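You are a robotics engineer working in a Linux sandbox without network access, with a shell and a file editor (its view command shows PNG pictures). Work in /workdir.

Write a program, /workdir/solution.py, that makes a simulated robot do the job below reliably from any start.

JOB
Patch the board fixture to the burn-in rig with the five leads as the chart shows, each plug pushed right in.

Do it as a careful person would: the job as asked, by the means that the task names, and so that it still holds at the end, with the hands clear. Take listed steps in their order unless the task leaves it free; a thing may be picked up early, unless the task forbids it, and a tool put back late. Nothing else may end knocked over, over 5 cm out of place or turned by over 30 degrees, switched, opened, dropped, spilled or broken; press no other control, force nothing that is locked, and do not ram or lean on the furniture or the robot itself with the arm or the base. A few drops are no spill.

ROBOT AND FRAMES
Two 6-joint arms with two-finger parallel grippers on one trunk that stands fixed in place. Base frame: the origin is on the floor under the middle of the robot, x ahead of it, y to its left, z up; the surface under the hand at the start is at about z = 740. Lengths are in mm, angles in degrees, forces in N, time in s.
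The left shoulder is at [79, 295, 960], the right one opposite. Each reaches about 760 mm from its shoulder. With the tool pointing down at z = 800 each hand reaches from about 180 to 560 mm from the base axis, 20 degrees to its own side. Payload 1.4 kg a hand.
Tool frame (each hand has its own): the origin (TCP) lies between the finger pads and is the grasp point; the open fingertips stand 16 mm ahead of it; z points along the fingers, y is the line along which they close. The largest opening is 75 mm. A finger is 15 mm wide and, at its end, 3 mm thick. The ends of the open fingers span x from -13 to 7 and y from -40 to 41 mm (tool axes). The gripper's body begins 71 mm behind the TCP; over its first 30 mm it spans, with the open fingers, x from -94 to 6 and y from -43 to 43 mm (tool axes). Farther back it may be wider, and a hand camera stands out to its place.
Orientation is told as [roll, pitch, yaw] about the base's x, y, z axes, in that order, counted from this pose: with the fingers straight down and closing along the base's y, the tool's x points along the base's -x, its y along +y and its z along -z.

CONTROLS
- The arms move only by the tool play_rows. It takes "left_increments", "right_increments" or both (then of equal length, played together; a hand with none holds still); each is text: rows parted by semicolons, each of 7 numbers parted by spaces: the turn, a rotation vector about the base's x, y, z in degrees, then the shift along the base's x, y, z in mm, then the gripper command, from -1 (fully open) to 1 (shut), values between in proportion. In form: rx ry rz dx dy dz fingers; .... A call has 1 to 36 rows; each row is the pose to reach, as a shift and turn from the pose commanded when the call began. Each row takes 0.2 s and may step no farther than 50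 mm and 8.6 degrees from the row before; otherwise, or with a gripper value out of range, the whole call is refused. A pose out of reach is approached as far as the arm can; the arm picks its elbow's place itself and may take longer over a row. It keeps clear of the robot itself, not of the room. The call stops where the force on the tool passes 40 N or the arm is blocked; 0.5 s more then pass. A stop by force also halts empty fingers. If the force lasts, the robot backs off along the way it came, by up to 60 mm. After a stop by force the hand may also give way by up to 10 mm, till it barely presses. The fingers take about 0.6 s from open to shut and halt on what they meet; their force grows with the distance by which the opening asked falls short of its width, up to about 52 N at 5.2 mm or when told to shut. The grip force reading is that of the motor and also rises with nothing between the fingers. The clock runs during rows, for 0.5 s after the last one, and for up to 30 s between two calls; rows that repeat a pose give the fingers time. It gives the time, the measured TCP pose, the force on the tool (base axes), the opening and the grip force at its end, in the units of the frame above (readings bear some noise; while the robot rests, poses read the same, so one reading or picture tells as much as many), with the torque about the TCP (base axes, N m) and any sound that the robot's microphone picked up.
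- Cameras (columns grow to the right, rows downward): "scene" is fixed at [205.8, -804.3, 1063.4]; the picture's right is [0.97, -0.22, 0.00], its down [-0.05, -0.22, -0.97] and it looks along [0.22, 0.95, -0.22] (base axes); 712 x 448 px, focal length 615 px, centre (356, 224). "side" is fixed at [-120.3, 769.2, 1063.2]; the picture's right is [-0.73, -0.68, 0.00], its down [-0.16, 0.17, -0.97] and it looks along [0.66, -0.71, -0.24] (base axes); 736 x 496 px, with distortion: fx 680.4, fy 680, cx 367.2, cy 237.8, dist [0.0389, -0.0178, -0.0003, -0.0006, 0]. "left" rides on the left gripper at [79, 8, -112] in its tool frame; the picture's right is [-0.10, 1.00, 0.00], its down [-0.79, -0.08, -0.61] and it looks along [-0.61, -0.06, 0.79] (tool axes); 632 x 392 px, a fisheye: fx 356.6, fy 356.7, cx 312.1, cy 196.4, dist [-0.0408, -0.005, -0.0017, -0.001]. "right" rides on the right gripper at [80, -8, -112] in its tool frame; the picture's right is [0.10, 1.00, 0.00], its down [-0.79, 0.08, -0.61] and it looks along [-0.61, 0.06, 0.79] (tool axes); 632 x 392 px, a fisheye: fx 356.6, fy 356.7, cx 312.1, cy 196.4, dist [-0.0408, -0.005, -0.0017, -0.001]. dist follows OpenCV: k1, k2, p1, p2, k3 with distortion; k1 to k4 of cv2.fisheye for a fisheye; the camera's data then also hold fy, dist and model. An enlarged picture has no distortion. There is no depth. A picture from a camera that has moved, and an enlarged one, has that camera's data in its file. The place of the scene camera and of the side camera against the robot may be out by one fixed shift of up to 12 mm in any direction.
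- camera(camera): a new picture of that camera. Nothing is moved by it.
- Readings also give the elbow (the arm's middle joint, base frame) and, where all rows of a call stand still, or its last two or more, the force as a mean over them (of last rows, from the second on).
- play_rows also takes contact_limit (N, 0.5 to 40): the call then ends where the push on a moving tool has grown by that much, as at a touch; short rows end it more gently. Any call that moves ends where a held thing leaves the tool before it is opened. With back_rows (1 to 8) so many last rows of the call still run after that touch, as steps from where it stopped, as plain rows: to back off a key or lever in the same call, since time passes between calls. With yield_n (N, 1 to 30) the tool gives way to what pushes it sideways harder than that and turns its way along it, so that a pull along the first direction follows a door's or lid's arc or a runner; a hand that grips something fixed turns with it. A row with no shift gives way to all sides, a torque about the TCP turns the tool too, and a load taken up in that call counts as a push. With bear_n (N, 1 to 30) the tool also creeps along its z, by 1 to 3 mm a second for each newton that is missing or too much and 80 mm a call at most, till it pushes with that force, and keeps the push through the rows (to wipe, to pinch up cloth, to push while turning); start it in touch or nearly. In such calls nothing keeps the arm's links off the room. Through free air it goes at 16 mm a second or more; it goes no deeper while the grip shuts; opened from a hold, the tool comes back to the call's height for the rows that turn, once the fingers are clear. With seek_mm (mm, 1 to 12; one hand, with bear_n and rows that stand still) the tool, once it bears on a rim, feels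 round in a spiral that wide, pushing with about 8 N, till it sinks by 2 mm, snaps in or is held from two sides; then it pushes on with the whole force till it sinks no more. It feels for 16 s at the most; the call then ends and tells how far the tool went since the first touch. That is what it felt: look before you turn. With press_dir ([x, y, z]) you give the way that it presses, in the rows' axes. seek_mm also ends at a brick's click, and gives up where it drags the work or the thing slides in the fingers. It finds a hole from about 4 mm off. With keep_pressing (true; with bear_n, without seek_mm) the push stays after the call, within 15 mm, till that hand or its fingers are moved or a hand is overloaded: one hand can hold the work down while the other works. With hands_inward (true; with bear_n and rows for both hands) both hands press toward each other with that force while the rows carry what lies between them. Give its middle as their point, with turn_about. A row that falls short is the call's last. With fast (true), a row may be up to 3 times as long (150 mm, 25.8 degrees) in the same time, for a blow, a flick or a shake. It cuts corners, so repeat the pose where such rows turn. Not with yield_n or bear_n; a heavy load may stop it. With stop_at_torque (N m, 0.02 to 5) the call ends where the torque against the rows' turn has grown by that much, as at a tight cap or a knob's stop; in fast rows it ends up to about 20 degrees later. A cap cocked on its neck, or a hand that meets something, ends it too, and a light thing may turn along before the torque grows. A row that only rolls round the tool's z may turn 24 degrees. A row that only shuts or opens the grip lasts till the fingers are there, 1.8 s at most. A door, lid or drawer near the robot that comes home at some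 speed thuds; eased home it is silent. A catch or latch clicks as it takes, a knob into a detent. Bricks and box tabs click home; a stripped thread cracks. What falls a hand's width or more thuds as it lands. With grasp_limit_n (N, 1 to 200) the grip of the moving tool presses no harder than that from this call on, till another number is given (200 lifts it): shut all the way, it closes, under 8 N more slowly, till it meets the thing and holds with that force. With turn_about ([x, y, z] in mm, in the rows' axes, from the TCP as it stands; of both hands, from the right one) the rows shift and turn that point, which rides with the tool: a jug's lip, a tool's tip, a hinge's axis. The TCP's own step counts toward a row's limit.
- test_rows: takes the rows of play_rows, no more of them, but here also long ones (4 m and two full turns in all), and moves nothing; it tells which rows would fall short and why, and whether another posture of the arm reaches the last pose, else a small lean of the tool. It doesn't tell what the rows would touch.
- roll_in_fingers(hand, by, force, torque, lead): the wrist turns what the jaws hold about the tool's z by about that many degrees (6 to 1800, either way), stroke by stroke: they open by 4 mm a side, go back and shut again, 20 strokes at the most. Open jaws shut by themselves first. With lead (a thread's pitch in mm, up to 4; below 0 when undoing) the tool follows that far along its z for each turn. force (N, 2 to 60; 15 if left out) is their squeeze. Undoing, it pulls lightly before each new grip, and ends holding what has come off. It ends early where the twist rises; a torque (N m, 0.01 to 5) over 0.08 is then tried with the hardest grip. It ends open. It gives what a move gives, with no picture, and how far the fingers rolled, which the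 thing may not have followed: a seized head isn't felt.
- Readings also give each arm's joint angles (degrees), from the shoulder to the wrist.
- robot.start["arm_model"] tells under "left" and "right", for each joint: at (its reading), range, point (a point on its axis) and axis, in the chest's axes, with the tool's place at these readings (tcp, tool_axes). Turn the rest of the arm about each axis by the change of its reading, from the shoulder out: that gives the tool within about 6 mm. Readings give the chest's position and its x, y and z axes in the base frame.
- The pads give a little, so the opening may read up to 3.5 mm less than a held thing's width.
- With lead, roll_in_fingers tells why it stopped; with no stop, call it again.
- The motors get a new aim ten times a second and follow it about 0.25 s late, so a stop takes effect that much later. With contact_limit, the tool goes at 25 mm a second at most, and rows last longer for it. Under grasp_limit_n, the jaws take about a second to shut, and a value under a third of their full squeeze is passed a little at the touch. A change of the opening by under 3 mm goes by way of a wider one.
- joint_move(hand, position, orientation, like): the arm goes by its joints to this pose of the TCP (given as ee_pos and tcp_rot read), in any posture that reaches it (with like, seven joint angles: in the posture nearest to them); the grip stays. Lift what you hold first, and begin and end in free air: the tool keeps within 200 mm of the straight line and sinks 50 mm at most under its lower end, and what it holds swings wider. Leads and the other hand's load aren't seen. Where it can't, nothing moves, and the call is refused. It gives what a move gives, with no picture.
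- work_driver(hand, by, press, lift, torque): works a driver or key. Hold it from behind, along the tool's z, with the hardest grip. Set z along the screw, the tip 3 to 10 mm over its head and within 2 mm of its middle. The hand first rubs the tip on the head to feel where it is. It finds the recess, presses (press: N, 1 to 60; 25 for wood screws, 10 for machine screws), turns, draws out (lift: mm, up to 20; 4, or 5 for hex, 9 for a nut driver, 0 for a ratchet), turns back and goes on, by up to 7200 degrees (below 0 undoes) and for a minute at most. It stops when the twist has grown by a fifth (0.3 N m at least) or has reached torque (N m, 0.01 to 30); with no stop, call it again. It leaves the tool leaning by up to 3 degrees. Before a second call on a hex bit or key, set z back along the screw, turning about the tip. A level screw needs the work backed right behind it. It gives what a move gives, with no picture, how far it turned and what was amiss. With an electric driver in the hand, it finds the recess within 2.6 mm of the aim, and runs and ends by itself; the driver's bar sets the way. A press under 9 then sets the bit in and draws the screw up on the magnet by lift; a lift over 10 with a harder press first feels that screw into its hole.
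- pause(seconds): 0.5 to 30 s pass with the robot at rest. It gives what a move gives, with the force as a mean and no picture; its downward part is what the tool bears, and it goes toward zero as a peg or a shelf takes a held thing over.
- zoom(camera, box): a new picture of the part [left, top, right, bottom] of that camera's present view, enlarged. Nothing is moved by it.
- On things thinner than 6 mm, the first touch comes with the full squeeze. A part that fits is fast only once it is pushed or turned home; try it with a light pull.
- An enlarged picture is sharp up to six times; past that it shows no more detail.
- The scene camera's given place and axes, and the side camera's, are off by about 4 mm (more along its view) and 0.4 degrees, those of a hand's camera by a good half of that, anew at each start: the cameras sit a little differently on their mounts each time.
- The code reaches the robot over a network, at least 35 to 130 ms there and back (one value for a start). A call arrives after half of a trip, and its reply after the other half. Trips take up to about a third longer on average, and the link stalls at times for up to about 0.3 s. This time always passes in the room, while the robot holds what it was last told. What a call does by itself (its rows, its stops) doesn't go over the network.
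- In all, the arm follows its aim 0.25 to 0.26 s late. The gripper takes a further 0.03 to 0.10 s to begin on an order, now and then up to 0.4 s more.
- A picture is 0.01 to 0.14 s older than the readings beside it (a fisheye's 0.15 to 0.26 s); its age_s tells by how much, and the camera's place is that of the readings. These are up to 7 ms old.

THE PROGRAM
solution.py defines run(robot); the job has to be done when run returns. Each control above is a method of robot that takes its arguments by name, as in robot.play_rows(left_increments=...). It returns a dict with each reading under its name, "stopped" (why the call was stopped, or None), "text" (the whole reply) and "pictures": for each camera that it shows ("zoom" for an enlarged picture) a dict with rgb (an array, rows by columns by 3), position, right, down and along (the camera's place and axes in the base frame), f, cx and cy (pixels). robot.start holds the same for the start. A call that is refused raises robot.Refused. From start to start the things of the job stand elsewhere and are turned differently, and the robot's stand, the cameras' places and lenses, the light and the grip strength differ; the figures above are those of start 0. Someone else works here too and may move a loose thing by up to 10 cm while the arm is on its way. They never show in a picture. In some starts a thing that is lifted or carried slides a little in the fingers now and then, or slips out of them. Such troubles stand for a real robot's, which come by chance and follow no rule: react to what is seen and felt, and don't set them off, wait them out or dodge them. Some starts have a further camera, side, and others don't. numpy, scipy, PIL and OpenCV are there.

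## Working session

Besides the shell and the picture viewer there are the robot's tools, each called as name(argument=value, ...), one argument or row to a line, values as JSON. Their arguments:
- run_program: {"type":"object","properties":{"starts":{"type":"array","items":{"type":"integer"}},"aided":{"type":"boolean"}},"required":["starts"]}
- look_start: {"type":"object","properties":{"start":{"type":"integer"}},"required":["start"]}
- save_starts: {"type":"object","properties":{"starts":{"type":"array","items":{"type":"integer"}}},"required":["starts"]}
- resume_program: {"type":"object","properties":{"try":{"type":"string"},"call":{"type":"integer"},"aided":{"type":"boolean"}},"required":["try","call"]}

Start 0 reads:
clock: 0.0
left_ee_pos: [322.9, 227.6, 976.8]
left_tcp_rot: [0.1, -0.2, -0.2]
left_ft_force: [-0.3, 0.6, -0.1]
left_wrist_torque: [0.0, 0.03, 0.02]
left_width: 74.9
left_grasp_force: 0.0
left_joint angles: [13.4, 9.3, 0.0, 95.1, 75.4, 90.2, 13.2]
left_elbow: [120.8, 285.2, 1220.1]
right_ee_pos: [270.4, -35.5, 998.5]
right_tcp_rot: [0.0, -0.4, 0.9]
right_ft_force: [-0.6, 0.1, 0.4]
right_wrist_torque: [0.02, 0.0, 0.0]
right_width: 74.9
right_grasp_force: 0.0
right_joint angles: [46.3, 21.3, 0.0, 74.8, 83.5, 90.3, 45.5]
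right_elbow: [140.0, -216.4, 1206.0]
chest position: [-0.2, -0.1, 959.9]
chest axes: [[1.0, 0.0, 0.0], [0.0, 1.0, 0.0], [0.0, 0.0, 1.0]]
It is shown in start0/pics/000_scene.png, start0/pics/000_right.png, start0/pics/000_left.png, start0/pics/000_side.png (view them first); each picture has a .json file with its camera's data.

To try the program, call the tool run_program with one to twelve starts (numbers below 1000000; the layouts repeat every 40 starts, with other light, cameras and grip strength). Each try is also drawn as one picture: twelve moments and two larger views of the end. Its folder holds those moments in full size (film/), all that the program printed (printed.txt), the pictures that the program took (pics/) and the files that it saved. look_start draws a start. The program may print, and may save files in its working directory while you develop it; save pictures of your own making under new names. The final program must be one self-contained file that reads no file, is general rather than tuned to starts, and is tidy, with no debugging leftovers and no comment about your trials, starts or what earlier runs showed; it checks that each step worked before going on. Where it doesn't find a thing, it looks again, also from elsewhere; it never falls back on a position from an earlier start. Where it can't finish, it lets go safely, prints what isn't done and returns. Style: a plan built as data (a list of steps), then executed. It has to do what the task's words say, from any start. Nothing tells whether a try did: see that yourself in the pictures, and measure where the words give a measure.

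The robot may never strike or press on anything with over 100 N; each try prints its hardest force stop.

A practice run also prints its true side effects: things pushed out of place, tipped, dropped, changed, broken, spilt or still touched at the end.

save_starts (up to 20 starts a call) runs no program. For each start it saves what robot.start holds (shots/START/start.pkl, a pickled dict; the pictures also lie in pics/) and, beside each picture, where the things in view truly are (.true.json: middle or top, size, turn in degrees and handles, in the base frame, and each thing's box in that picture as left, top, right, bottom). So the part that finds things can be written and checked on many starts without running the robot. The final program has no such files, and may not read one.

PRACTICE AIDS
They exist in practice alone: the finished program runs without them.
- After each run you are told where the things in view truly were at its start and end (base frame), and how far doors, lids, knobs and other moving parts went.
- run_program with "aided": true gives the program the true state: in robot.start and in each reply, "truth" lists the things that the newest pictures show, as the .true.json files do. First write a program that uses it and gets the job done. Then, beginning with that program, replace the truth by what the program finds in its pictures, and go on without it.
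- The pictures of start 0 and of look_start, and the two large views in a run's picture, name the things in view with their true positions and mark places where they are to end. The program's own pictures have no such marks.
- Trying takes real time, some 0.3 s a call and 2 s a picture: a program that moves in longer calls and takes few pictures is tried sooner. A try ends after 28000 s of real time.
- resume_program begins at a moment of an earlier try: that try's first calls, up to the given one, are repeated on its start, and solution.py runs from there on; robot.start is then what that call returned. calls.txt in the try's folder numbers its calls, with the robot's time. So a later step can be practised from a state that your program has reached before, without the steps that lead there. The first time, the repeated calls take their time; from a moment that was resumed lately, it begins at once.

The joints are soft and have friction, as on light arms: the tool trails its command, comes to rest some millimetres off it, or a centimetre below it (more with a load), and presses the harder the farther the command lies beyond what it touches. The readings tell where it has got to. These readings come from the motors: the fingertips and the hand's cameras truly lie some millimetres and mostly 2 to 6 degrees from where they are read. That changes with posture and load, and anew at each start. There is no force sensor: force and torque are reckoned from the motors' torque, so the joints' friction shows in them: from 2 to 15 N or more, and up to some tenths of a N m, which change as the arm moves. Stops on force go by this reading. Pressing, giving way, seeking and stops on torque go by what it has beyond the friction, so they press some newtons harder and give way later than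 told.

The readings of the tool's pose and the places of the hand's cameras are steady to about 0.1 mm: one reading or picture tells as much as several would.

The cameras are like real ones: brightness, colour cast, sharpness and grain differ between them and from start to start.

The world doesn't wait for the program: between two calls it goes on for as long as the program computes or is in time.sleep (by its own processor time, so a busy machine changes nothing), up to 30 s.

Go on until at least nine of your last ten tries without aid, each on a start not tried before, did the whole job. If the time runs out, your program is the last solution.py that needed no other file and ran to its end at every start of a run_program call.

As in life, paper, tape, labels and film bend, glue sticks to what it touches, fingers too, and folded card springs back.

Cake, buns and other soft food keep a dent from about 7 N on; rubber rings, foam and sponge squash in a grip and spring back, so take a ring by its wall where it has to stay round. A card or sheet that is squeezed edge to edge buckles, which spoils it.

```bash
cd /workdir; ls -laR . | head -60; nproc; free -g; python3 -c "import numpy, scipy, cv2, PIL; print(numpy.__version__, scipy.__version__, cv2.__version__, PIL.__version__)"; python3 --version
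```

```text
.:
total 16
drwxr-xr-x  4 agent agent 4096 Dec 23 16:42 .
drwxr-xr-x 22 root  root  4096 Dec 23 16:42 ..
drwxr-xr-x  2 agent agent 4096 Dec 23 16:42 pics
drwxr-xr-x  3 agent agent 4096 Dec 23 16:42 start0

./pics:
total 8
drwxr-xr-x 2 agent agent 4096 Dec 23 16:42 .
drwxr-xr-x 4 agent agent 4096 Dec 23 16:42 ..

./start0:
total 12
drwxr-xr-x 3 agent agent 4096 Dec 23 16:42 .
drwxr-xr-x 4 agent agent 4096 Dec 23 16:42 ..
drwxr-xr-x 2 agent agent 4096 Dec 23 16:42 pics

./start0/pics:
total 1572
drwxr-xr-x 2 agent agent   4096 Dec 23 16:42 .
drwxr-xr-x 3 agent agent   4096 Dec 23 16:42 ..
-rw-r--r-- 1 agent agent    271 Jan  1  1970 000_left.json
-rw-r--r-- 1 agent agent 346000 Jan  1  1970 000_left.png
-rw-r--r-- 1 agent agent    273 Jan  1  1970 000_right.json
-rw-r--r-- 1 agent agent 394980 Jan  1  1970 000_right.png
-rw-r--r-- 1 agent agent    197 Jan  1  1970 000_scene.json
-rw-r--r-- 1 agent agent 425111 Jan  1  1970 000_scene.png
-rw-r--r-- 1 agent agent    276 Jan  1  1970 000_side.json
-rw-r--r-- 1 agent agent 410181 Jan  1  1970 000_side.png
2
               total        used        free      shared  buff/cache   available
Mem:               3           0           3           0           0           3
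Swap:              0           0           0
2.3.5 1.16.1 4.12.0 12.3.0
Python 3.13.15
```

View /workdir/start0/pics/000_scene.png

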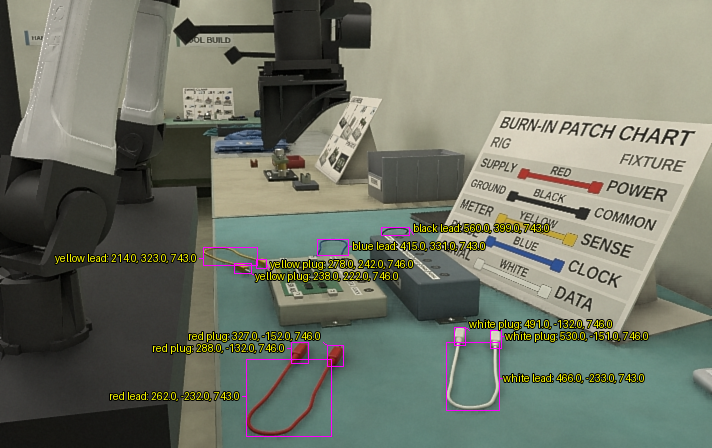

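View /workdir/start0/pics/000_right.png

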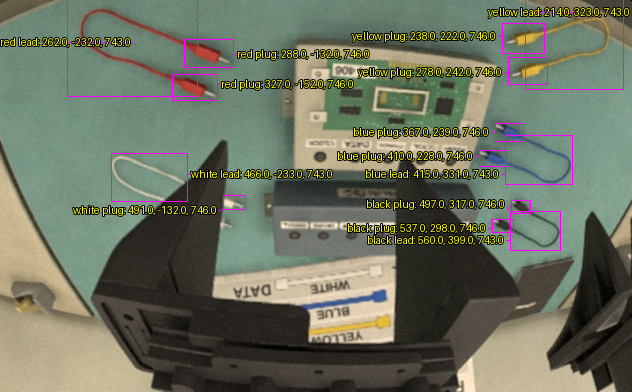

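View /workdir/start0/pics/000_left.png

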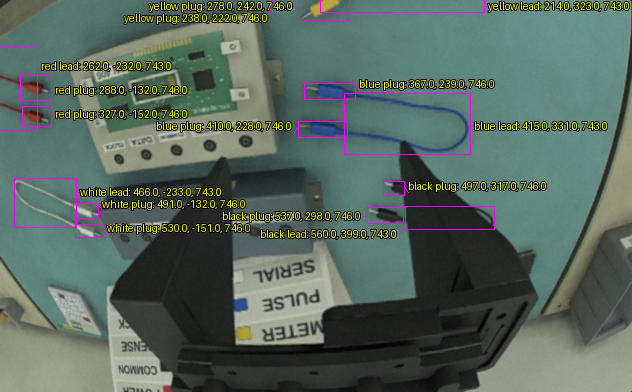

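View /workdir/start0/pics/000_side.png

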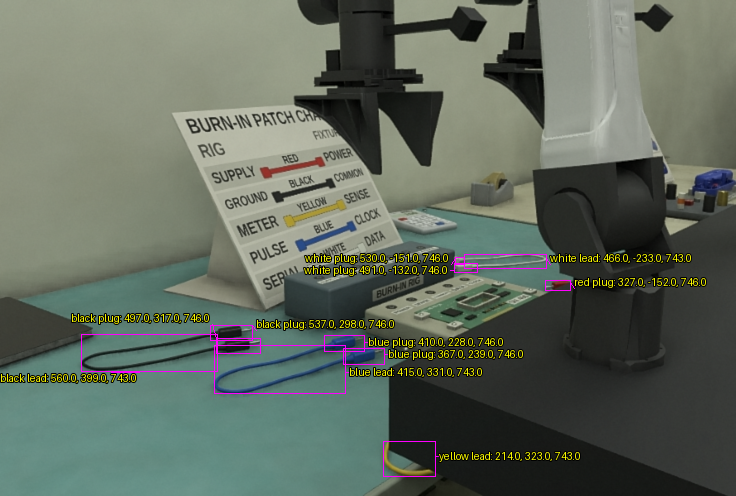

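save_starts(
  starts=[0,1,2,3,4,5,6,7,8,9,10,11,12,13,14,15,16,17,18,19],
)

```text
shots/0: start.pkl, pics/000_scene.true.json, pics/000_right.true.json, pics/000_left.true.json, pics/000_side.true.json
shots/1: start.pkl, pics/000_scene.true.json, pics/000_right.true.json, pics/000_left.true.json, pics/000_side.true.json
shots/2: start.pkl, pics/000_scene.true.json, pics/000_right.true.json, pics/000_left.true.json, pics/000_side.true.json
shots/3: start.pkl, pics/000_scene.true.json, pics/000_right.true.json, pics/000_left.true.json, pics/000_side.true.json
shots/4: start.pkl, pics/000_scene.true.json, pics/000_right.true.json, pics/000_left.true.json, pics/000_side.true.json
shots/5: start.pkl, pics/000_scene.true.json, pics/000_right.true.json, pics/000_left.true.json, pics/000_side.true.json
shots/6: start.pkl, pics/000_scene.true.json, pics/000_right.true.json, pics/000_left.true.json, pics/000_side.true.json
shots/7: start.pkl, pics/000_scene.true.json, pics/000_right.true.json, pics/000_left.true.json, pics/000_side.true.json
shots/8: start.pkl, pics/000_scene.true.json, pics/000_right.true.json, pics/000_left.true.json, pics/000_side.true.json
shots/9: start.pkl, pics/000_scene.true.json, pics/000_right.true.json, pics/000_left.true.json, pics/000_side.true.json
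shots/10: start.pkl, pics/000_scene.true.json, pics/000_right.true.json, pics/000_left.true.json, pics/000_side.true.json
shots/11: start.pkl, pics/000_scene.true.json, pics/000_right.true.json, pics/000_left.true.json, pics/000_side.true.json
shots/12: start.pkl, pics/000_scene.true.json, pics/000_right.true.json, pics/000_left.true.json, pics/000_side.true.json
shots/13: start.pkl, pics/000_scene.true.json, pics/000_right.true.json, pics/000_left.true.json, pics/000_side.true.json
shots/14: start.pkl, pics/000_scene.true.json, pics/000_right.true.json, pics/000_left.true.json, pics/000_side.true.json
shots/15: start.pkl, pics/000_scene.true.json, pics/000_right.true.json, pics/000_left.true.json, pics/000_side.true.json
shots/16: start.pkl, pics/000_scene.true.json, pics/000_right.true.json, pics/000_left.true.json, pics/000_side.true.json
shots/17: start.pkl, pics/000_scene.true.json, pics/000_right.true.json, pics/000_left.true.json, pics/000_side.true.json
shots/18: start.pkl, pics/000_scene.true.json, pics/000_right.true.json, pics/000_left.true.json, pics/000_side.true.json
shots/19: start.pkl, pics/000_scene.true.json, pics/000_right.true.json, pics/000_left.true.json, pics/000_side.true.json
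```

```bash
cd /workdir; cat start0/pics/*.json; ls shots shots/0 shots/0/pics
```

```text
{"position": [243.3, 235.6, 1088.5], "right": [0.1011, 0.9949, 0.0036], "down": [0.785, -0.082, 0.614], "along": [0.6112, -0.0592, -0.7893], "f": 356.6, "cx": 312.1, "cy": 196.4, "fy": 356.7, "dist": [-0.0408, -0.005, -0.0017, -0.001], "model": "fisheye", "age_s": 0.195}{"position": [189.9, -44.4, 1109.4], "right": [-0.1132, 0.9935, 0.0006], "down": [0.7808, 0.0886, 0.6185], "along": [0.6145, 0.0705, -0.7858], "f": 356.6, "cx": 312.1, "cy": 196.4, "fy": 356.7, "dist": [-0.0408, -0.005, -0.0017, -0.001], "model": "fisheye", "age_s": 0.252}{"position": [205.8, -804.3, 1063.4], "right": [0.9749, -0.2228, 0.0], "down": [-0.0501, -0.2191, -0.9744], "along": [0.2171, 0.9499, -0.2248], "f": 615.4, "cx": 356.0, "cy": 224.0, "age_s": 0.067}{"position": [-120.3, 769.2, 1063.2], "right": [-0.734, -0.6792, 0.0], "down": [-0.1597, 0.1726, -0.972], "along": [0.6601, -0.7134, -0.2352], "f": 680.4, "cx": 367.2, "cy": 237.8, "fy": 680.0, "dist": [0.0389, -0.0178, -0.0003, -0.0006, 0], "model": "radial", "age_s": 0.079}shots:
0
1
10
11
12
13
14
15
16
17
18
19
2
3
4
5
6
7
8
9

shots/0:
pics
start.pkl

shots/0/pics:
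000_left.json
000_left.png
000_left.true.json
000_right.json
000_right.png
000_right.true.json
000_scene.json
000_scene.png
000_scene.true.json
000_side.json
000_side.png
000_side.true.json
```

save_starts(
  starts=[20,21,22,23,24,25,26,27,28,29],
)

```text
shots/20: start.pkl, pics/000_scene.true.json, pics/000_right.true.json, pics/000_left.true.json, pics/000_side.true.json
shots/21: start.pkl, pics/000_scene.true.json, pics/000_right.true.json, pics/000_left.true.json, pics/000_side.true.json
shots/22: start.pkl, pics/000_scene.true.json, pics/000_right.true.json, pics/000_left.true.json, pics/000_side.true.json
shots/23: start.pkl, pics/000_scene.true.json, pics/000_right.true.json, pics/000_left.true.json, pics/000_side.true.json
shots/24: start.pkl, pics/000_scene.true.json, pics/000_right.true.json, pics/000_left.true.json, pics/000_side.true.json
shots/25: start.pkl, pics/000_scene.true.json, pics/000_right.true.json, pics/000_left.true.json, pics/000_side.true.json
shots/26: start.pkl, pics/000_scene.true.json, pics/000_right.true.json, pics/000_left.true.json, pics/000_side.true.json
shots/27: start.pkl, pics/000_scene.true.json, pics/000_right.true.json, pics/000_left.true.json, pics/000_side.true.json
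shots/28: start.pkl, pics/000_scene.true.json, pics/000_right.true.json, pics/000_left.true.json, pics/000_side.true.json
shots/29: start.pkl, pics/000_scene.true.json, pics/000_right.true.json, pics/000_left.true.json, pics/000_side.true.json
```

```bash
cd /workdir; cat shots/0/pics/000_right.true.json; echo; python3 -c "
import pickle
d=pickle.load(open('shots/0/start.pkl','rb'))
for k,v in d.items():
    if k=='pictures':
        for c,p in v.items(): print(c,{a:(b if a!='rgb' else b.shape) for a,b in p.items()})
    else: print(k,':',v)
"
```

```text
{"time_s": 0.0, "things": [{"name": "red lead", "centre": [262.0, -232.0, 743.0], "corners": [[251.0, -294.0, 742.0], [317.0, -173.0, 746.0], [277.0, -154.0, 746.0], [220.0, -279.0, 742.0]], "top_z": 746.0, "box": [67, -12, 197, 96]}, {"name": "red plug", "centre": [327.0, -152.0, 746.0], "size": [12.0, 12.0, 52.0], "yaw": -66.0, "tilt": 90, "foot_top_z": [740.0, 752.0], "box": [172, 74, 217, 100]}, {"name": "red plug", "centre": [288.0, -132.0, 746.0], "size": [12.0, 12.0, 52.0], "yaw": -58.0, "tilt": 90, "foot_top_z": [740.0, 752.0], "box": [184, 39, 233, 67]}, {"name": "black lead", "centre": [560.0, 399.0, 743.0], "corners": [[547.0, 320.0, 746.0], [601.0, 452.0, 742.0], [571.0, 459.0, 742.0], [507.0, 339.0, 746.0]], "top_z": 746.0, "box": [510, 211, 560, 250]}, {"name": "black plug", "centre": [537.0, 298.0, 746.0], "size": [12.0, 12.0, 52.0], "yaw": -119.0, "tilt": 90, "foot_top_z": [740.0, 752.0], "box": [492, 219, 513, 232]}, {"name": "black plug", "centre": [497.0, 317.0, 746.0], "size": [12.0, 12.0, 52.0], "yaw": -109.0, "tilt": 90, "foot_top_z": [740.0, 752.0], "box": [511, 200, 530, 213]}, {"name": "yellow lead", "centre": [214.0, 323.0, 743.0], "corners": [[228.0, 244.0, 746.0], [268.0, 263.0, 746.0], [207.0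, 383.0, 742.0], [172.0, 366.0, 742.0]], "top_z": 746.0, "box": [525, -12, 623, 89]}, {"name": "yellow plug", "centre": [278.0, 242.0, 746.0], "size": [12.0, 12.0, 52.0], "yaw": -52.0, "tilt": 90, "foot_top_z": [740.0, 752.0], "box": [508, 57, 547, 84]}, {"name": "yellow plug", "centre": [238.0, 222.0, 746.0], "size": [12.0, 12.0, 52.0], "yaw": -113.0, "tilt": 90, "foot_top_z": [740.0, 752.0], "box": [502, 23, 544, 53]}, {"name": "blue lead", "centre": [415.0, 331.0, 743.0], "corners": [[416.0, 251.0, 746.0], [446.0, 383.0, 742.0], [415.0, 394.0, 742.0], [374.0, 262.0, 746.0]], "top_z": 746.0, "box": [505, 135, 572, 184]}, {"name": "blue plug", "centre": [410.0, 228.0, 746.0], "size": [12.0, 12.0, 52.0], "yaw": -99.0, "tilt": 90, "foot_top_z": [740.0, 752.0], "box": [479, 150, 507, 166]}, {"name": "blue plug", "centre": [367.0, 239.0, 746.0], "size": [12.0, 12.0, 52.0], "yaw": -132.0, "tilt": 90, "foot_top_z": [740.0, 752.0], "box": [495, 123, 523, 141]}, {"name": "white lead", "centre": [466.0, -233.0, 743.0], "corners": [[454.0, -292.0, 742.0], [520.0, -173.0, 746.0], [480.0, -154.0, 746.0], [422.0, -280.0, 742.0]], "top_z": 746.0, "box": [111, 153, 187, 201]}, {"name": "white plug", "centre": [530.0, -151.0, 746.0], "size": [12.0, 12.0, 52.0], "yaw": -85.0, "tilt": 90, "foot_top_z": [740.0, 752.0]}, {"name": "white plug", "centre": [491.0, -132.0, 746.0], "size": [12.0, 12.0, 52.0], "yaw": -81.0, "tilt": 90, "foot_top_z": [740.0, 752.0], "box": [223, 195, 245, 209]}]}
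stopped : None
text : clock: 0.0
left_ee_pos: [322.9, 227.6, 976.8]
left_tcp_rot: [0.1, -0.2, -0.2]
left_ft_force: [-0.3, 0.6, -0.1]
left_wrist_torque: [0.0, 0.03, 0.02]
left_width: 74.9
left_grasp_force: 0.0
left_joint angles: [13.4, 9.3, 0.0, 95.1, 75.4, 90.2, 13.2]
left_elbow: [120.8, 285.2, 1220.1]
right_ee_pos: [270.4, -35.5, 998.5]
right_tcp_rot: [0.0, -0.4, 0.9]
right_ft_force: [-0.6, 0.1, 0.4]
right_wrist_torque: [0.02, 0.0, 0.0]
right_width: 74.9
right_grasp_force: 0.0
right_joint angles: [46.3, 21.3, 0.0, 74.8, 83.5, 90.3, 45.5]
right_elbow: [140.0, -216.4, 1206.0]
chest position: [-0.2, -0.1, 959.9]
chest axes: [[1.0, 0.0, 0.0], [0.0, 1.0, 0.0], [0.0, 0.0, 1.0]]
clock : 0.0
left_ee_pos : [322.9, 227.6, 976.8]
left_tcp_rot : [0.1, -0.2, -0.2]
left_ft_force : [-0.3, 0.6, -0.1]
left_wrist_torque : [0.0, 0.03, 0.02]
left_width : 74.9
left_grasp_force : 0.0
left_joint angles : [13.4, 9.3, 0.0, 95.1, 75.4, 90.2, 13.2]
left_elbow : [120.8, 285.2, 1220.1]
right_ee_pos : [270.4, -35.5, 998.5]
right_tcp_rot : [0.0, -0.4, 0.9]
right_ft_force : [-0.6, 0.1, 0.4]
right_wrist_torque : [0.02, 0.0, 0.0]
right_width : 74.9
right_grasp_force : 0.0
right_joint angles : [46.3, 21.3, 0.0, 74.8, 83.5, 90.3, 45.5]
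right_elbow : [140.0, -216.4, 1206.0]
chest position : [-0.2, -0.1, 959.9]
chest axes : [[1.0, 0.0, 0.0], [0.0, 1.0, 0.0], [0.0, 0.0, 1.0]]
scene {'position': array([ 205.8, -804.3, 1063.4]), 'right': array([ 0.9749, -0.2228,  0.    ]), 'down': array([-0.0501, -0.2191, -0.9744]), 'along': array([ 0.2171,  0.9499, -0.2248]), 'f': 615.4, 'cx': 356.0, 'cy': 224.0, 'age_s': 0.067, 'rgb': (448, 712, 3)}
right {'position': array([ 189.9,  -44.4, 1109.4]), 'right': array([-1.132e-01,  9.935e-01,  6.000e-04]), 'down': array([0.7808, 0.0886, 0.6185]), 'along': array([ 0.6145,  0.0705, -0.7858]), 'f': 356.6, 'cx': 312.1, 'cy': 196.4, 'fy': 356.7, 'dist': array([-0.0408, -0.005 , -0.0017, -0.001 ]), 'model': 'fisheye', 'age_s': 0.252, 'rgb': (392, 632, 3)}
left {'position': array([ 243.3,  235.6, 1088.5]), 'right': array([0.1011, 0.9949, 0.0036]), 'down': array([ 0.785, -0.082,  0.614]), 'along': array([ 0.6112, -0.0592, -0.7893]), 'f': 356.6, 'cx': 312.1, 'cy': 196.4, 'fy': 356.7, 'dist': array([-0.0408, -0.005 , -0.0017, -0.001 ]), 'model': 'fisheye', 'age_s': 0.195, 'rgb': (392, 632, 3)}
side {'position': array([-120.3,  769.2, 1063.2]), 'right': array([-0.734 , -0.6792,  0.    ]), 'down': array([-0.1597,  0.1726, -0.972 ]), 'along': array([ 0.6601, -0.7134, -0.2352]), 'f': 680.4, 'cx': 367.2, 'cy': 237.8, 'fy': 680.0, 'dist': array([ 0.0389, -0.0178, -0.0003, -0.0006,  0.    ]), 'model': 'radial', 'age_s': 0.079, 'rgb': (496, 736, 3)}
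arm_model : {'left': {'at': [13.39, 9.35, 0.0, 95.14, 75.4, 90.15, 13.15], 'range': [[-148.0, 173.0], [-88.0, 118.0], [0.0, 0.0], [2.0, 175.0], [-88.0, 88.0], [2.0, 178.0], [-118.0, 118.0]], 'point': [[60.0, 300.0, -40.9], [79.5, 295.3, 0.0], [79.5, 295.3, 0.0], [121.2, 285.4, 260.5], [366.5, 227.0, 257.3], [405.1, 217.8, 183.4], [366.8, 227.1, 148.0]], 'axis': [[0.0, 0.0, -1.0], [0.2316, 0.9728, 0.0], [0.0, 0.0, 0.0], [0.2316, 0.9728, 0.0], [0.2316, 0.9728, 0.0], [0.9728, -0.2316, 0.0021], [-0.0026, -0.0021, 1.0]], 'slides': [False, False, False, False, False, False, False], 'tcp': [323.1, 227.5, 16.9], 'tool_axes': [[-1.0, 0.0042, -0.0026], [0.0042, 1.0, 0.0021], [0.0026, 0.0021, -1.0]]}, 'right': {'at': [46.33, 21.34, 0.0, 74.83, 83.51, 90.3, 45.45], 'range': [[-148.0, 173.0], [-88.0, 118.0], [0.0, 0.0], [2.0, 175.0], [-88.0, 88.0], [2.0, 178.0], [-118.0, 118.0]], 'point': [[60.0, -300.0, -40.9], [73.8, -285.5, 0.0], [73.8, -285.5, 0.0], [140.1, -216.0, 245.9], [312.8, -35.2, 279.2], [340.4, -6.3, 205.4], [313.4, -34.9, 169.9]], 'axis': [[0.0, 0.0, 1.0], [-0.7233, 0.6905, 0.0], [0.0, 0.0, 0.0], [-0.7233, 0.6905, 0.0], [-0.7233, 0.6905, 0.0], [-0.6905, -0.7233, -0.0056], [0.0076, 0.0004, -1.0]], 'slides': [False, False, False, False, False, False, False], 'tcp': [270.4, -35.5, 38.6], 'tool_axes': [[-0.9999, -0.0153, -0.0076], [-0.0153, 0.9999, 0.0003], [0.0076, 0.0004, -1.0]]}}
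```

```bash
cd /workdir; mkdir -p dev; cat > dev/mont.py <<'E'
import sys, cv2, numpy as np
def mont(files,cols,out,scale=1.0,labels=None):
    ims=[cv2.imread(f) if isinstance(f,str) else f for f in files]
    h=max(i.shape[0] for i in ims); w=max(i.shape[1] for i in ims)
    rows=(len(ims)+cols-1)//cols
    M=np.zeros((rows*h,cols*w,3),np.uint8)
    for k,i in enumerate(ims):
        i=i.copy()
        if labels: cv2.putText(i,str(labels[k]),(5,18),0,0.6,(0,255,255),2)
        M[k//cols*h:k//cols*h+i.shape[0],k%cols*w:k%cols*w+i.shape[1]]=i
    if scale!=1: M=cv2.resize(M,None,fx=scale,fy=scale,interpolation=cv2.INTER_AREA if scale<1 else cv2.INTER_CUBIC)
    cv2.imwrite(out,M)
if __name__=='__main__':
    mont(sys.argv[4:],int(sys.argv[2]),sys.argv[1],float(sys.argv[3]),labels=[s[-28:] for s in sys.argv[4:]])
E
python3 dev/mont.py dev/m1.png 3 0.9 shots/{1,2,3,4,5,6,7,8,9}/pics/000_scene.png; python3 dev/mont.py dev/m2.png 3 1 shots/{1,2,3,4,5,6,7,8,9}/pics/000_right.png; ls shots/*/pics/000_side.png | wc -l
```

```text
30
```

View /workdir/dev/m1.png

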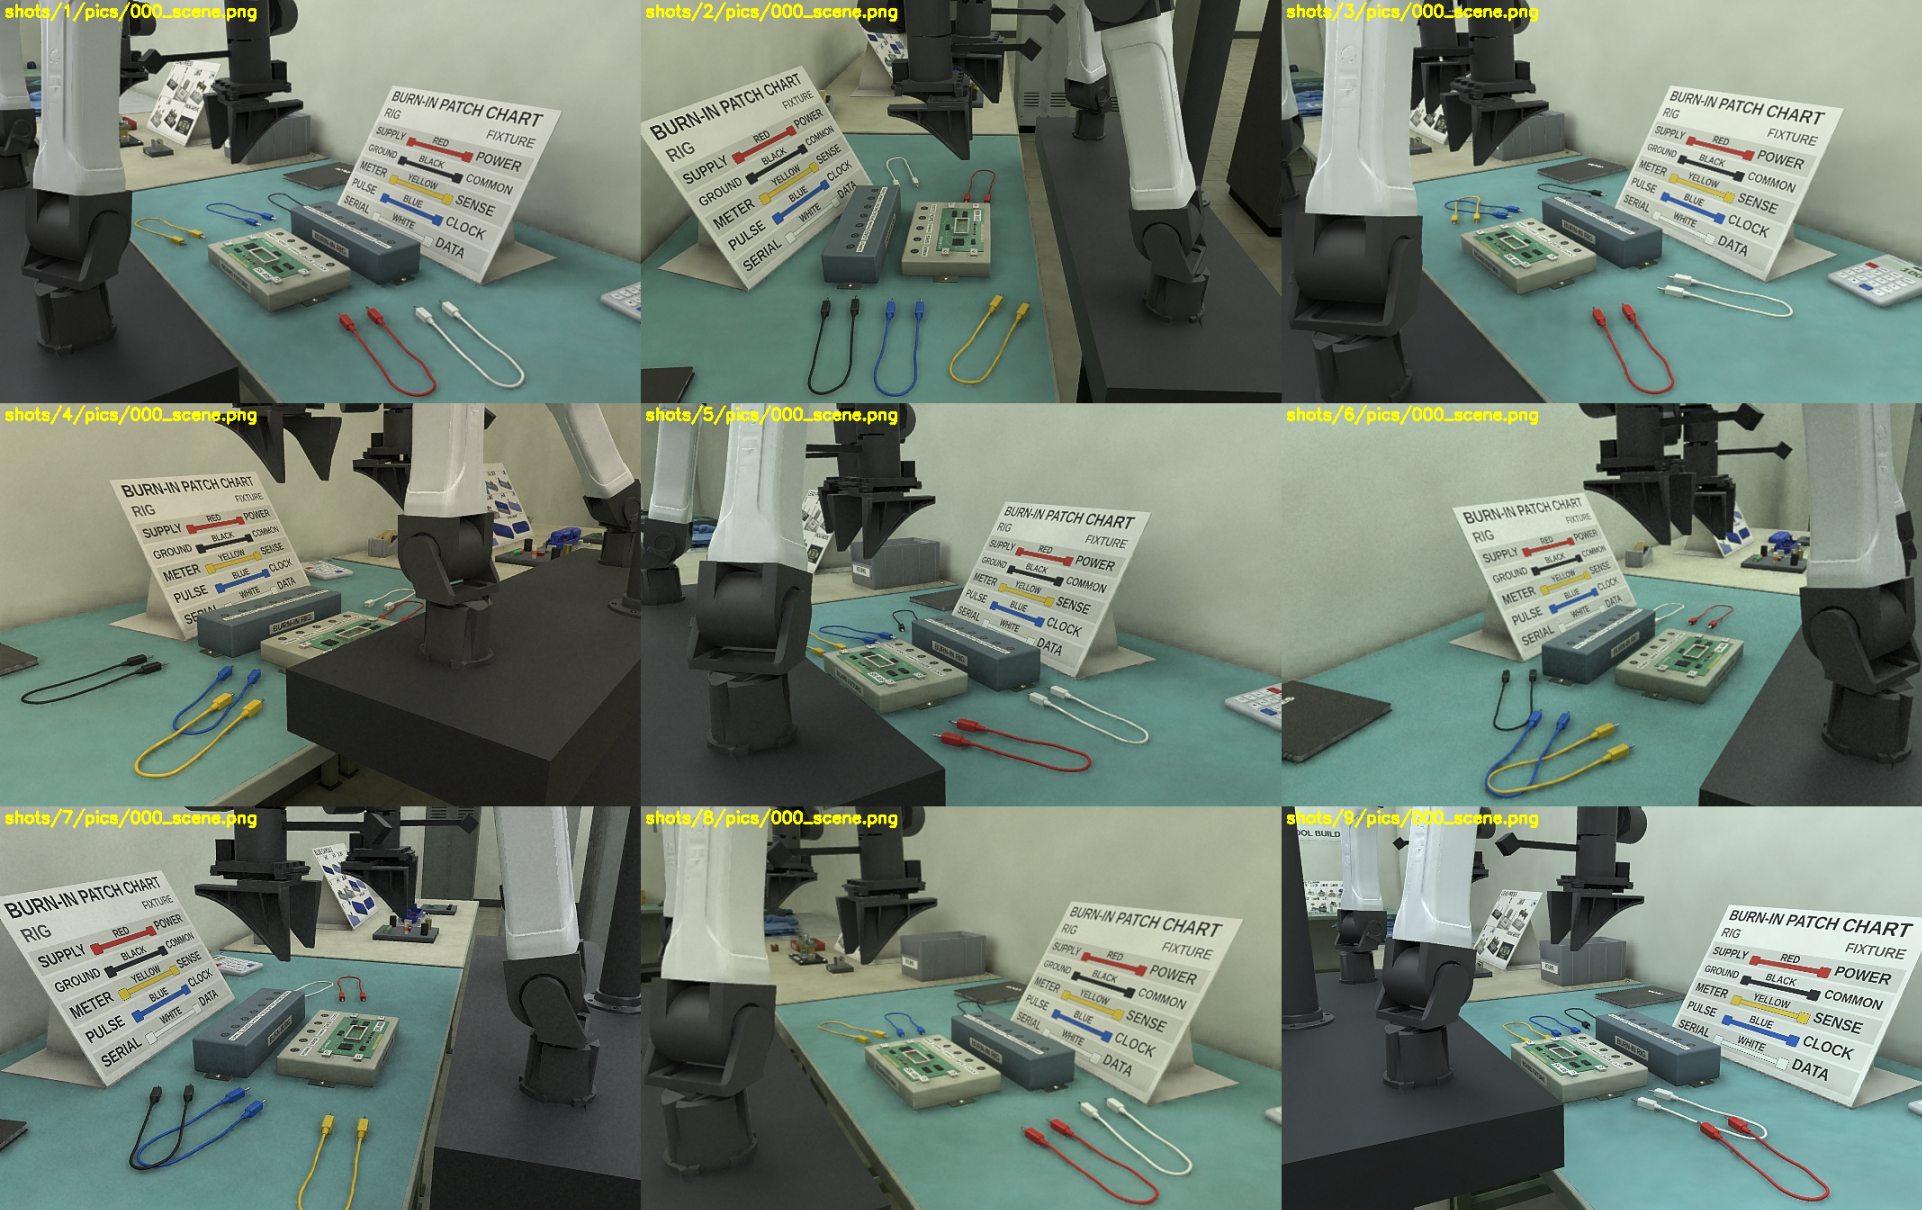

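View /workdir/dev/m2.png

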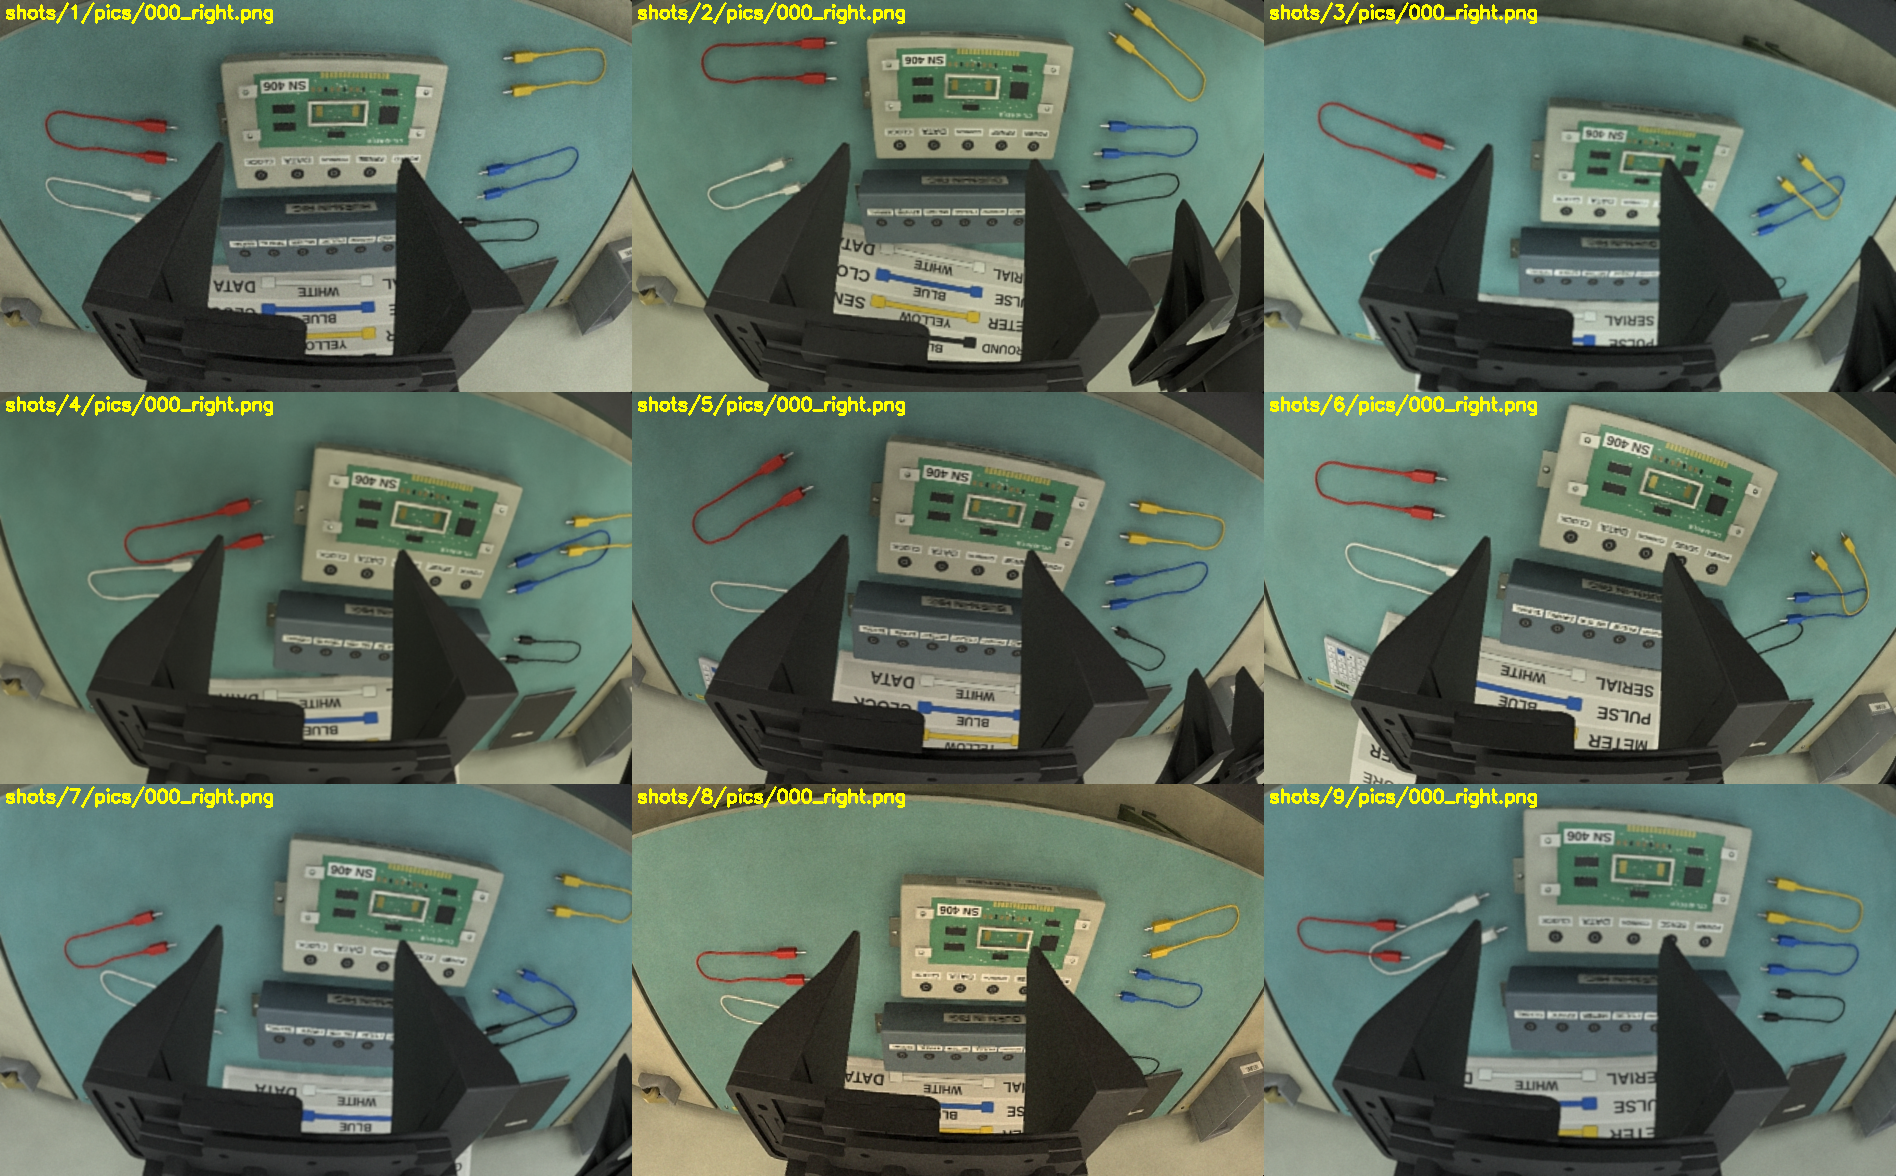

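```bash
cd /workdir; python3 dev/mont.py dev/m1.png 4 0.68 shots/{10..29}/pics/000_scene.png; python3 - <<'E'
import json,glob
import numpy as np
for s in range(30):
    T={}
    for f in glob.glob(f'shots/{s}/pics/*.true.json'):
        for t in json.load(open(f))['things']:
            T[(t['name'],tuple(t['centre']))]=t
    if s==0: print(set(k[0] for k in T))
    print(s,' | '.join(f"{k[0].split()[0][:3]} {int(k[1][0])},{int(k[1][1])},{int(k[1][2])} y{t['yaw']:.0f} t{t['tilt']}" for k,t in sorted(T.items()) if 'plug' in k[0]))
E
```

```text
{'black lead', 'red plug', 'white lead', 'blue lead', 'white plug', 'yellow lead', 'red lead', 'blue plug', 'black plug', 'yellow plug'}
0 bla 497,317,746 y-109 t90 | bla 537,298,746 y-119 t90 | blu 367,239,746 y-132 t90 | blu 410,228,746 y-99 t90 | red 288,-132,746 y-58 t90 | red 327,-152,746 y-66 t90 | whi 491,-132,746 y-81 t90 | whi 530,-151,746 y-85 t90 | yel 238,222,746 y-113 t90 | yel 278,242,746 y-52 t90
1 bla 568,132,746 y-90 t90 | bla 612,127,746 y-99 t90 | blu 471,144,746 y-103 t90 | blu 514,155,746 y-69 t90 | red 396,-278,746 y-44 t90 | red 439,-287,746 y-52 t90 | whi 497,-325,746 y-68 t90 | whi 540,-334,746 y-72 t90 | yel 308,134,746 y-80 t90 | yel 351,144,746 y-51 t90
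2 bla 482,170,746 y-76 t90 | bla 525,176,746 y-86 t90 | blu 381,173,746 y-115 t90 | blu 425,174,746 y-81 t90 | red 279,-204,746 y-37 t90 | red 323,-208,746 y-45 t90 | whi 443,-287,746 y-37 t90 | whi 485,-274,746 y-41 t90 | yel 224,171,746 y-118 t90 | yel 265,153,746 y-89 t90
3 bla 673,282,746 y-67 t90 | bla 715,296,746 y-76 t90 | blu 459,288,746 y165 t90 | blu 498,308,746 y-175 t90 | red 382,-168,746 y-51 t90 | red 424,-182,746 y-58 t90 | whi 517,-176,746 y-26 t90 | whi 556,-155,746 y-30 t90 | yel 368,323,746 y-115 t89 | yel 408,304,746 y-115 t89
4 bla 509,364,746 y-88 t90 | bla 553,361,746 y-97 t90 | blu 373,286,746 y122 t90 | blu 413,306,746 y93 t90 | red 351,-63,746 y0 t90 | red 392,-48,746 y30 t90 | whi 433,-134,746 y-51 t90 | whi 476,-125,746 y-47 t90 | yel 299,356,746 y-162 t90 | yel 343,368,746 y-74 t90
5 bla 501,275,746 y-105 t90 | bla 542,259,746 y-114 t90 | blu 406,223,746 y-98 t90 | blu 447,238,746 y-64 t90 | red 311,-212,746 y-2 t90 | red 349,-190,746 y-9 t90 | whi 485,-178,746 y-52 t90 | whi 529,-175,746 y-56 t90 | yel 296,210,746 y-88 t90 | yel 340,214,746 y-59 t90
6 bla 553,121,746 y-58 t90 | bla 590,146,746 y-53 t90 | blu 424,226,746 y-78 t90 | blu 462,238,746 y-151 t90 | red 375,-275,746 y-32 t90 | red 419,-275,746 y-39 t90 | whi 490,-229,746 y-58 t90 | whi 534,-231,746 y-62 t90 | yel 321,258,746 y-28 t90 | yel 361,221,746 y5 t90
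7 bla 516,226,746 y-53 t90 | bla 557,243,746 y21 t90 | blu 410,239,746 y-133 t90 | blu 449,213,746 y87 t90 | red 378,-259,746 y-14 t90 | red 420,-246,746 y-22 t90 | whi 509,-187,746 y-70 t90 | whi 552,-199,746 y-74 t90 | yel 263,244,746 y-88 t90 | yel 307,248,746 y-59 t90
8 bla 606,278,746 y-115 t90 | bla 642,254,746 y-156 t90 | blu 438,244,746 y-126 t90 | blu 481,237,746 y-92 t90 | red 429,-236,746 y-28 t90 | red 473,-233,746 y-35 t90 | whi 540,-213,746 y-64 t90 | whi 584,-220,746 y-68 t90 | yel 356,238,746 y-73 t90 | yel 397,254,746 y-45 t90
9 bla 493,158,746 y-91 t90 | bla 536,152,746 y-101 t90 | blu 408,127,746 y-118 t90 | blu 452,126,746 y-84 t90 | red 400,-363,746 y-37 t90 | red 443,-367,746 y-44 t90 | whi 375,-254,746 y-32 t90 | whi 416,-237,746 y-36 t90 | yel 333,99,746 y-95 t90 | yel 377,98,746 y-67 t90
10 bla 517,258,746 y-96 t90 | bla 560,249,746 y-105 t90 | blu 434,276,746 y-61 t89 | blu 473,297,746 y-18 t90 | red 389,-148,746 y-64 t90 | red 426,-171,746 y-72 t90 | whi 484,-230,746 y-43 t90 | whi 527,-221,746 y-47 t90 | yel 294,290,746 y-82 t90 | yel 327,259,746 y-43 t90
11 bla 489,314,746 y-97 t90 | bla 532,304,746 y-106 t90 | blu 404,287,746 y-126 t90 | blu 448,280,746 y-93 t90 | red 264,-119,746 y-26 t90 | red 308,-115,746 y-33 t90 | whi 489,-155,746 y-71 t90 | whi 532,-167,746 y-75 t90 | yel 254,292,746 y-105 t90 | yel 297,284,746 y-76 t90
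12 bla 512,217,746 y-78 t90 | bla 556,223,746 y-87 t90 | blu 388,210,746 y-132 t90 | blu 430,198,746 y-98 t90 | red 261,-165,746 y-21 t90 | red 304,-156,746 y-28 t90 | whi 383,-170,746 y-66 t90 | whi 426,-179,746 y-70 t90 | yel 270,187,746 y-71 t90 | yel 311,204,746 y-42 t90
13 bla 534,238,746 y-71 t90 | bla 577,248,746 y-80 t90 | blu 436,199,746 y-106 t90 | blu 479,207,746 y-72 t90 | red 433,-172,746 y-4 t90 | red 472,-151,746 y-12 t90 | whi 555,-201,746 y-58 t90 | whi 599,-203,746 y-62 t90 | yel 281,215,746 y-113 t90 | yel 322,230,746 y-46 t90
14 bla 544,269,746 y-102 t90 | bla 586,256,746 y-111 t90 | blu 450,201,746 y-112 t90 | blu 494,205,746 y-78 t90 | red 417,-236,746 y-35 t90 | red 461,-238,746 y-42 t90 | whi 630,-207,746 y-87 t90 | whi 667,-231,746 y-91 t90 | yel 316,199,746 y-115 t90 | yel 357,183,746 y-87 t90
15 bla 545,125,746 y-99 t90 | bla 587,113,746 y-108 t90 | blu 436,129,746 y-128 t90 | blu 480,120,746 y-95 t90 | red 393,-303,746 y-54 t90 | red 434,-320,746 y-61 t90 | whi 501,-339,746 y-34 t90 | whi 542,-323,746 y-38 t90 | yel 335,96,746 y-76 t90 | yel 377,109,746 y-48 t90
16 bla 534,229,746 y-64 t90 | bla 575,244,746 y-73 t90 | blu 438,240,746 y-105 t90 | blu 481,248,746 y-72 t90 | red 379,-227,746 y-9 t90 | red 419,-210,746 y-17 t90 | whi 504,-207,746 y-58 t90 | whi 548,-209,746 y-62 t90 | yel 295,207,746 y-114 t90 | yel 336,191,746 y-86 t90
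17 bla 545,255,746 y-105 t90 | bla 586,239,746 y-115 t90 | blu 444,237,746 y-108 t90 | blu 487,244,746 y-74 t90 | red 427,-219,746 y-46 t90 | red 469,-229,746 y-53 t90 | whi 539,-217,746 y-70 t90 | whi 581,-228,746 y-74 t90 | yel 302,253,746 y-111 t90 | yel 344,239,746 y-83 t90
18 bla 545,265,746 y-102 t90 | bla 587,252,746 y-111 t90 | blu 428,244,746 y-90 t90 | blu 467,264,746 y-56 t90 | red 360,-211,746 y-10 t90 | red 401,-195,746 y-18 t90 | whi 472,-172,746 y-55 t90 | whi 516,-171,746 y-59 t90 | yel 326,267,746 y-76 t90 | yel 368,280,746 y-48 t90
19 bla 511,255,746 y-79 t90 | bla 555,259,746 y-89 t90 | blu 350,196,746 y-140 t90 | blu 391,179,746 y-106 t90 | red 285,-190,746 y-16 t90 | red 328,-178,746 y-24 t90 | whi 423,-226,746 y-52 t90 | whi 467,-224,746 y-56 t90 | yel 243,235,746 y-89 t90 | yel 287,239,746 y-60 t90
20 bla 517,282,746 y-97 t90 | bla 560,272,746 y-106 t90 | blu 369,267,746 y-114 t90 | blu 413,269,746 y-80 t90 | red 380,-231,746 y-28 t90 | red 424,-228,746 y-36 t90 | whi 515,-224,746 y-43 t90 | whi 558,-215,746 y-47 t90 | yel 231,219,746 y-116 t90 | yel 272,202,746 y-88 t90
21 bla 558,173,746 y39 t90 | bla 601,183,746 y-63 t90 | blu 477,236,746 y156 t90 | blu 518,219,746 y-113 t90 | red 422,-274,746 y-31 t90 | red 466,-273,746 y-38 t90 | whi 537,-291,746 y-27 t90 | whi 576,-271,746 y-31 t90 | yel 321,215,746 y-104 t90 | yel 365,207,746 y-76 t90
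22 bla 537,266,746 y-88 t90 | bla 581,263,746 y-97 t90 | blu 393,211,746 y-88 t90 | blu 437,215,746 y-75 t90 | red 301,-200,746 y-2 t90 | red 339,-178,746 y-9 t90 | whi 481,-252,746 y-26 t90 | whi 520,-231,746 y-30 t90 | yel 337,277,746 y-64 t90 | yel 375,298,746 y-36 t90
23 bla 561,165,746 y-67 t90 | bla 603,178,746 y-77 t90 | blu 459,151,746 y-119 t90 | blu 503,150,746 y-86 t90 | red 384,-322,746 y-14 t90 | red 426,-309,746 y-21 t90 | whi 486,-311,746 y-39 t90 | whi 528,-299,746 y-43 t90 | yel 366,85,746 y-74 t90 | yel 407,100,746 y-45 t90
24 bla 544,229,746 y-72 t90 | bla 587,239,746 y-81 t90 | blu 434,259,746 y-99 t90 | blu 476,272,746 y-66 t90 | red 363,-227,746 y-50 t90 | red 405,-241,746 y-58 t90 | whi 528,-243,746 y-37 t90 | whi 570,-230,746 y-41 t90 | yel 284,209,746 y-122 t90 | yel 323,188,746 y-94 t90
25 bla 578,286,746 y-61 t90 | bla 619,303,746 y-71 t90 | blu 466,280,746 y59 t90 | blu 508,284,746 y32 t90 | red 378,-140,746 y5 t90 | red 414,-114,746 y-3 t90 | whi 526,-187,746 y-64 t90 | whi 570,-194,746 y-68 t90 | yel 313,248,746 y149 t90 | yel 351,227,746 y168 t90
26 bla 572,318,746 y-74 t90 | bla 615,326,746 y-84 t90 | blu 428,358,746 y-110 t89 | blu 470,340,746 y-41 t90 | red 303,-36,746 y-50 t90 | red 345,-50,746 y-58 t90 | whi 415,-59,746 y-77 t90 | whi 456,-75,746 y-81 t90 | yel 340,318,746 y79 t90 | yel 379,298,746 y-68 t90
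27 bla 556,282,746 y-65 t90 | bla 597,297,746 y-74 t90 | blu 382,258,746 y-151 t90 | blu 419,234,746 y-117 t90 | red 344,-181,746 y-55 t90 | red 385,-198,746 y-62 t90 | whi 446,-117,746 y-62 t90 | whi 490,-122,746 y-66 t90 | yel 244,238,746 y-99 t90 | yel 288,234,746 y-71 t90
28 bla 510,247,746 y-86 t90 | bla 554,246,746 y-95 t90 | blu 431,286,746 y-114 t90 | blu 475,288,746 y-81 t90 | red 366,-203,746 y-40 t90 | red 410,-209,746 y-47 t90 | whi 588,-168,746 y-41 t90 | whi 631,-158,746 y-45 t90 | yel 330,255,746 y-90 t90 | yel 374,258,746 y-61 t90
29 bla 565,272,746 y-83 t90 | bla 609,273,746 y-92 t90 | blu 446,325,746 y-120 t90 | blu 490,322,746 y-87 t90 | red 419,-188,746 y-47 t90 | red 461,-200,746 y-55 t90 | whi 555,-178,746 y-72 t90 | whi 597,-191,746 y-76 t90 | yel 310,268,746 y-91 t90 | yel 354,270,746 y-62 t90
```

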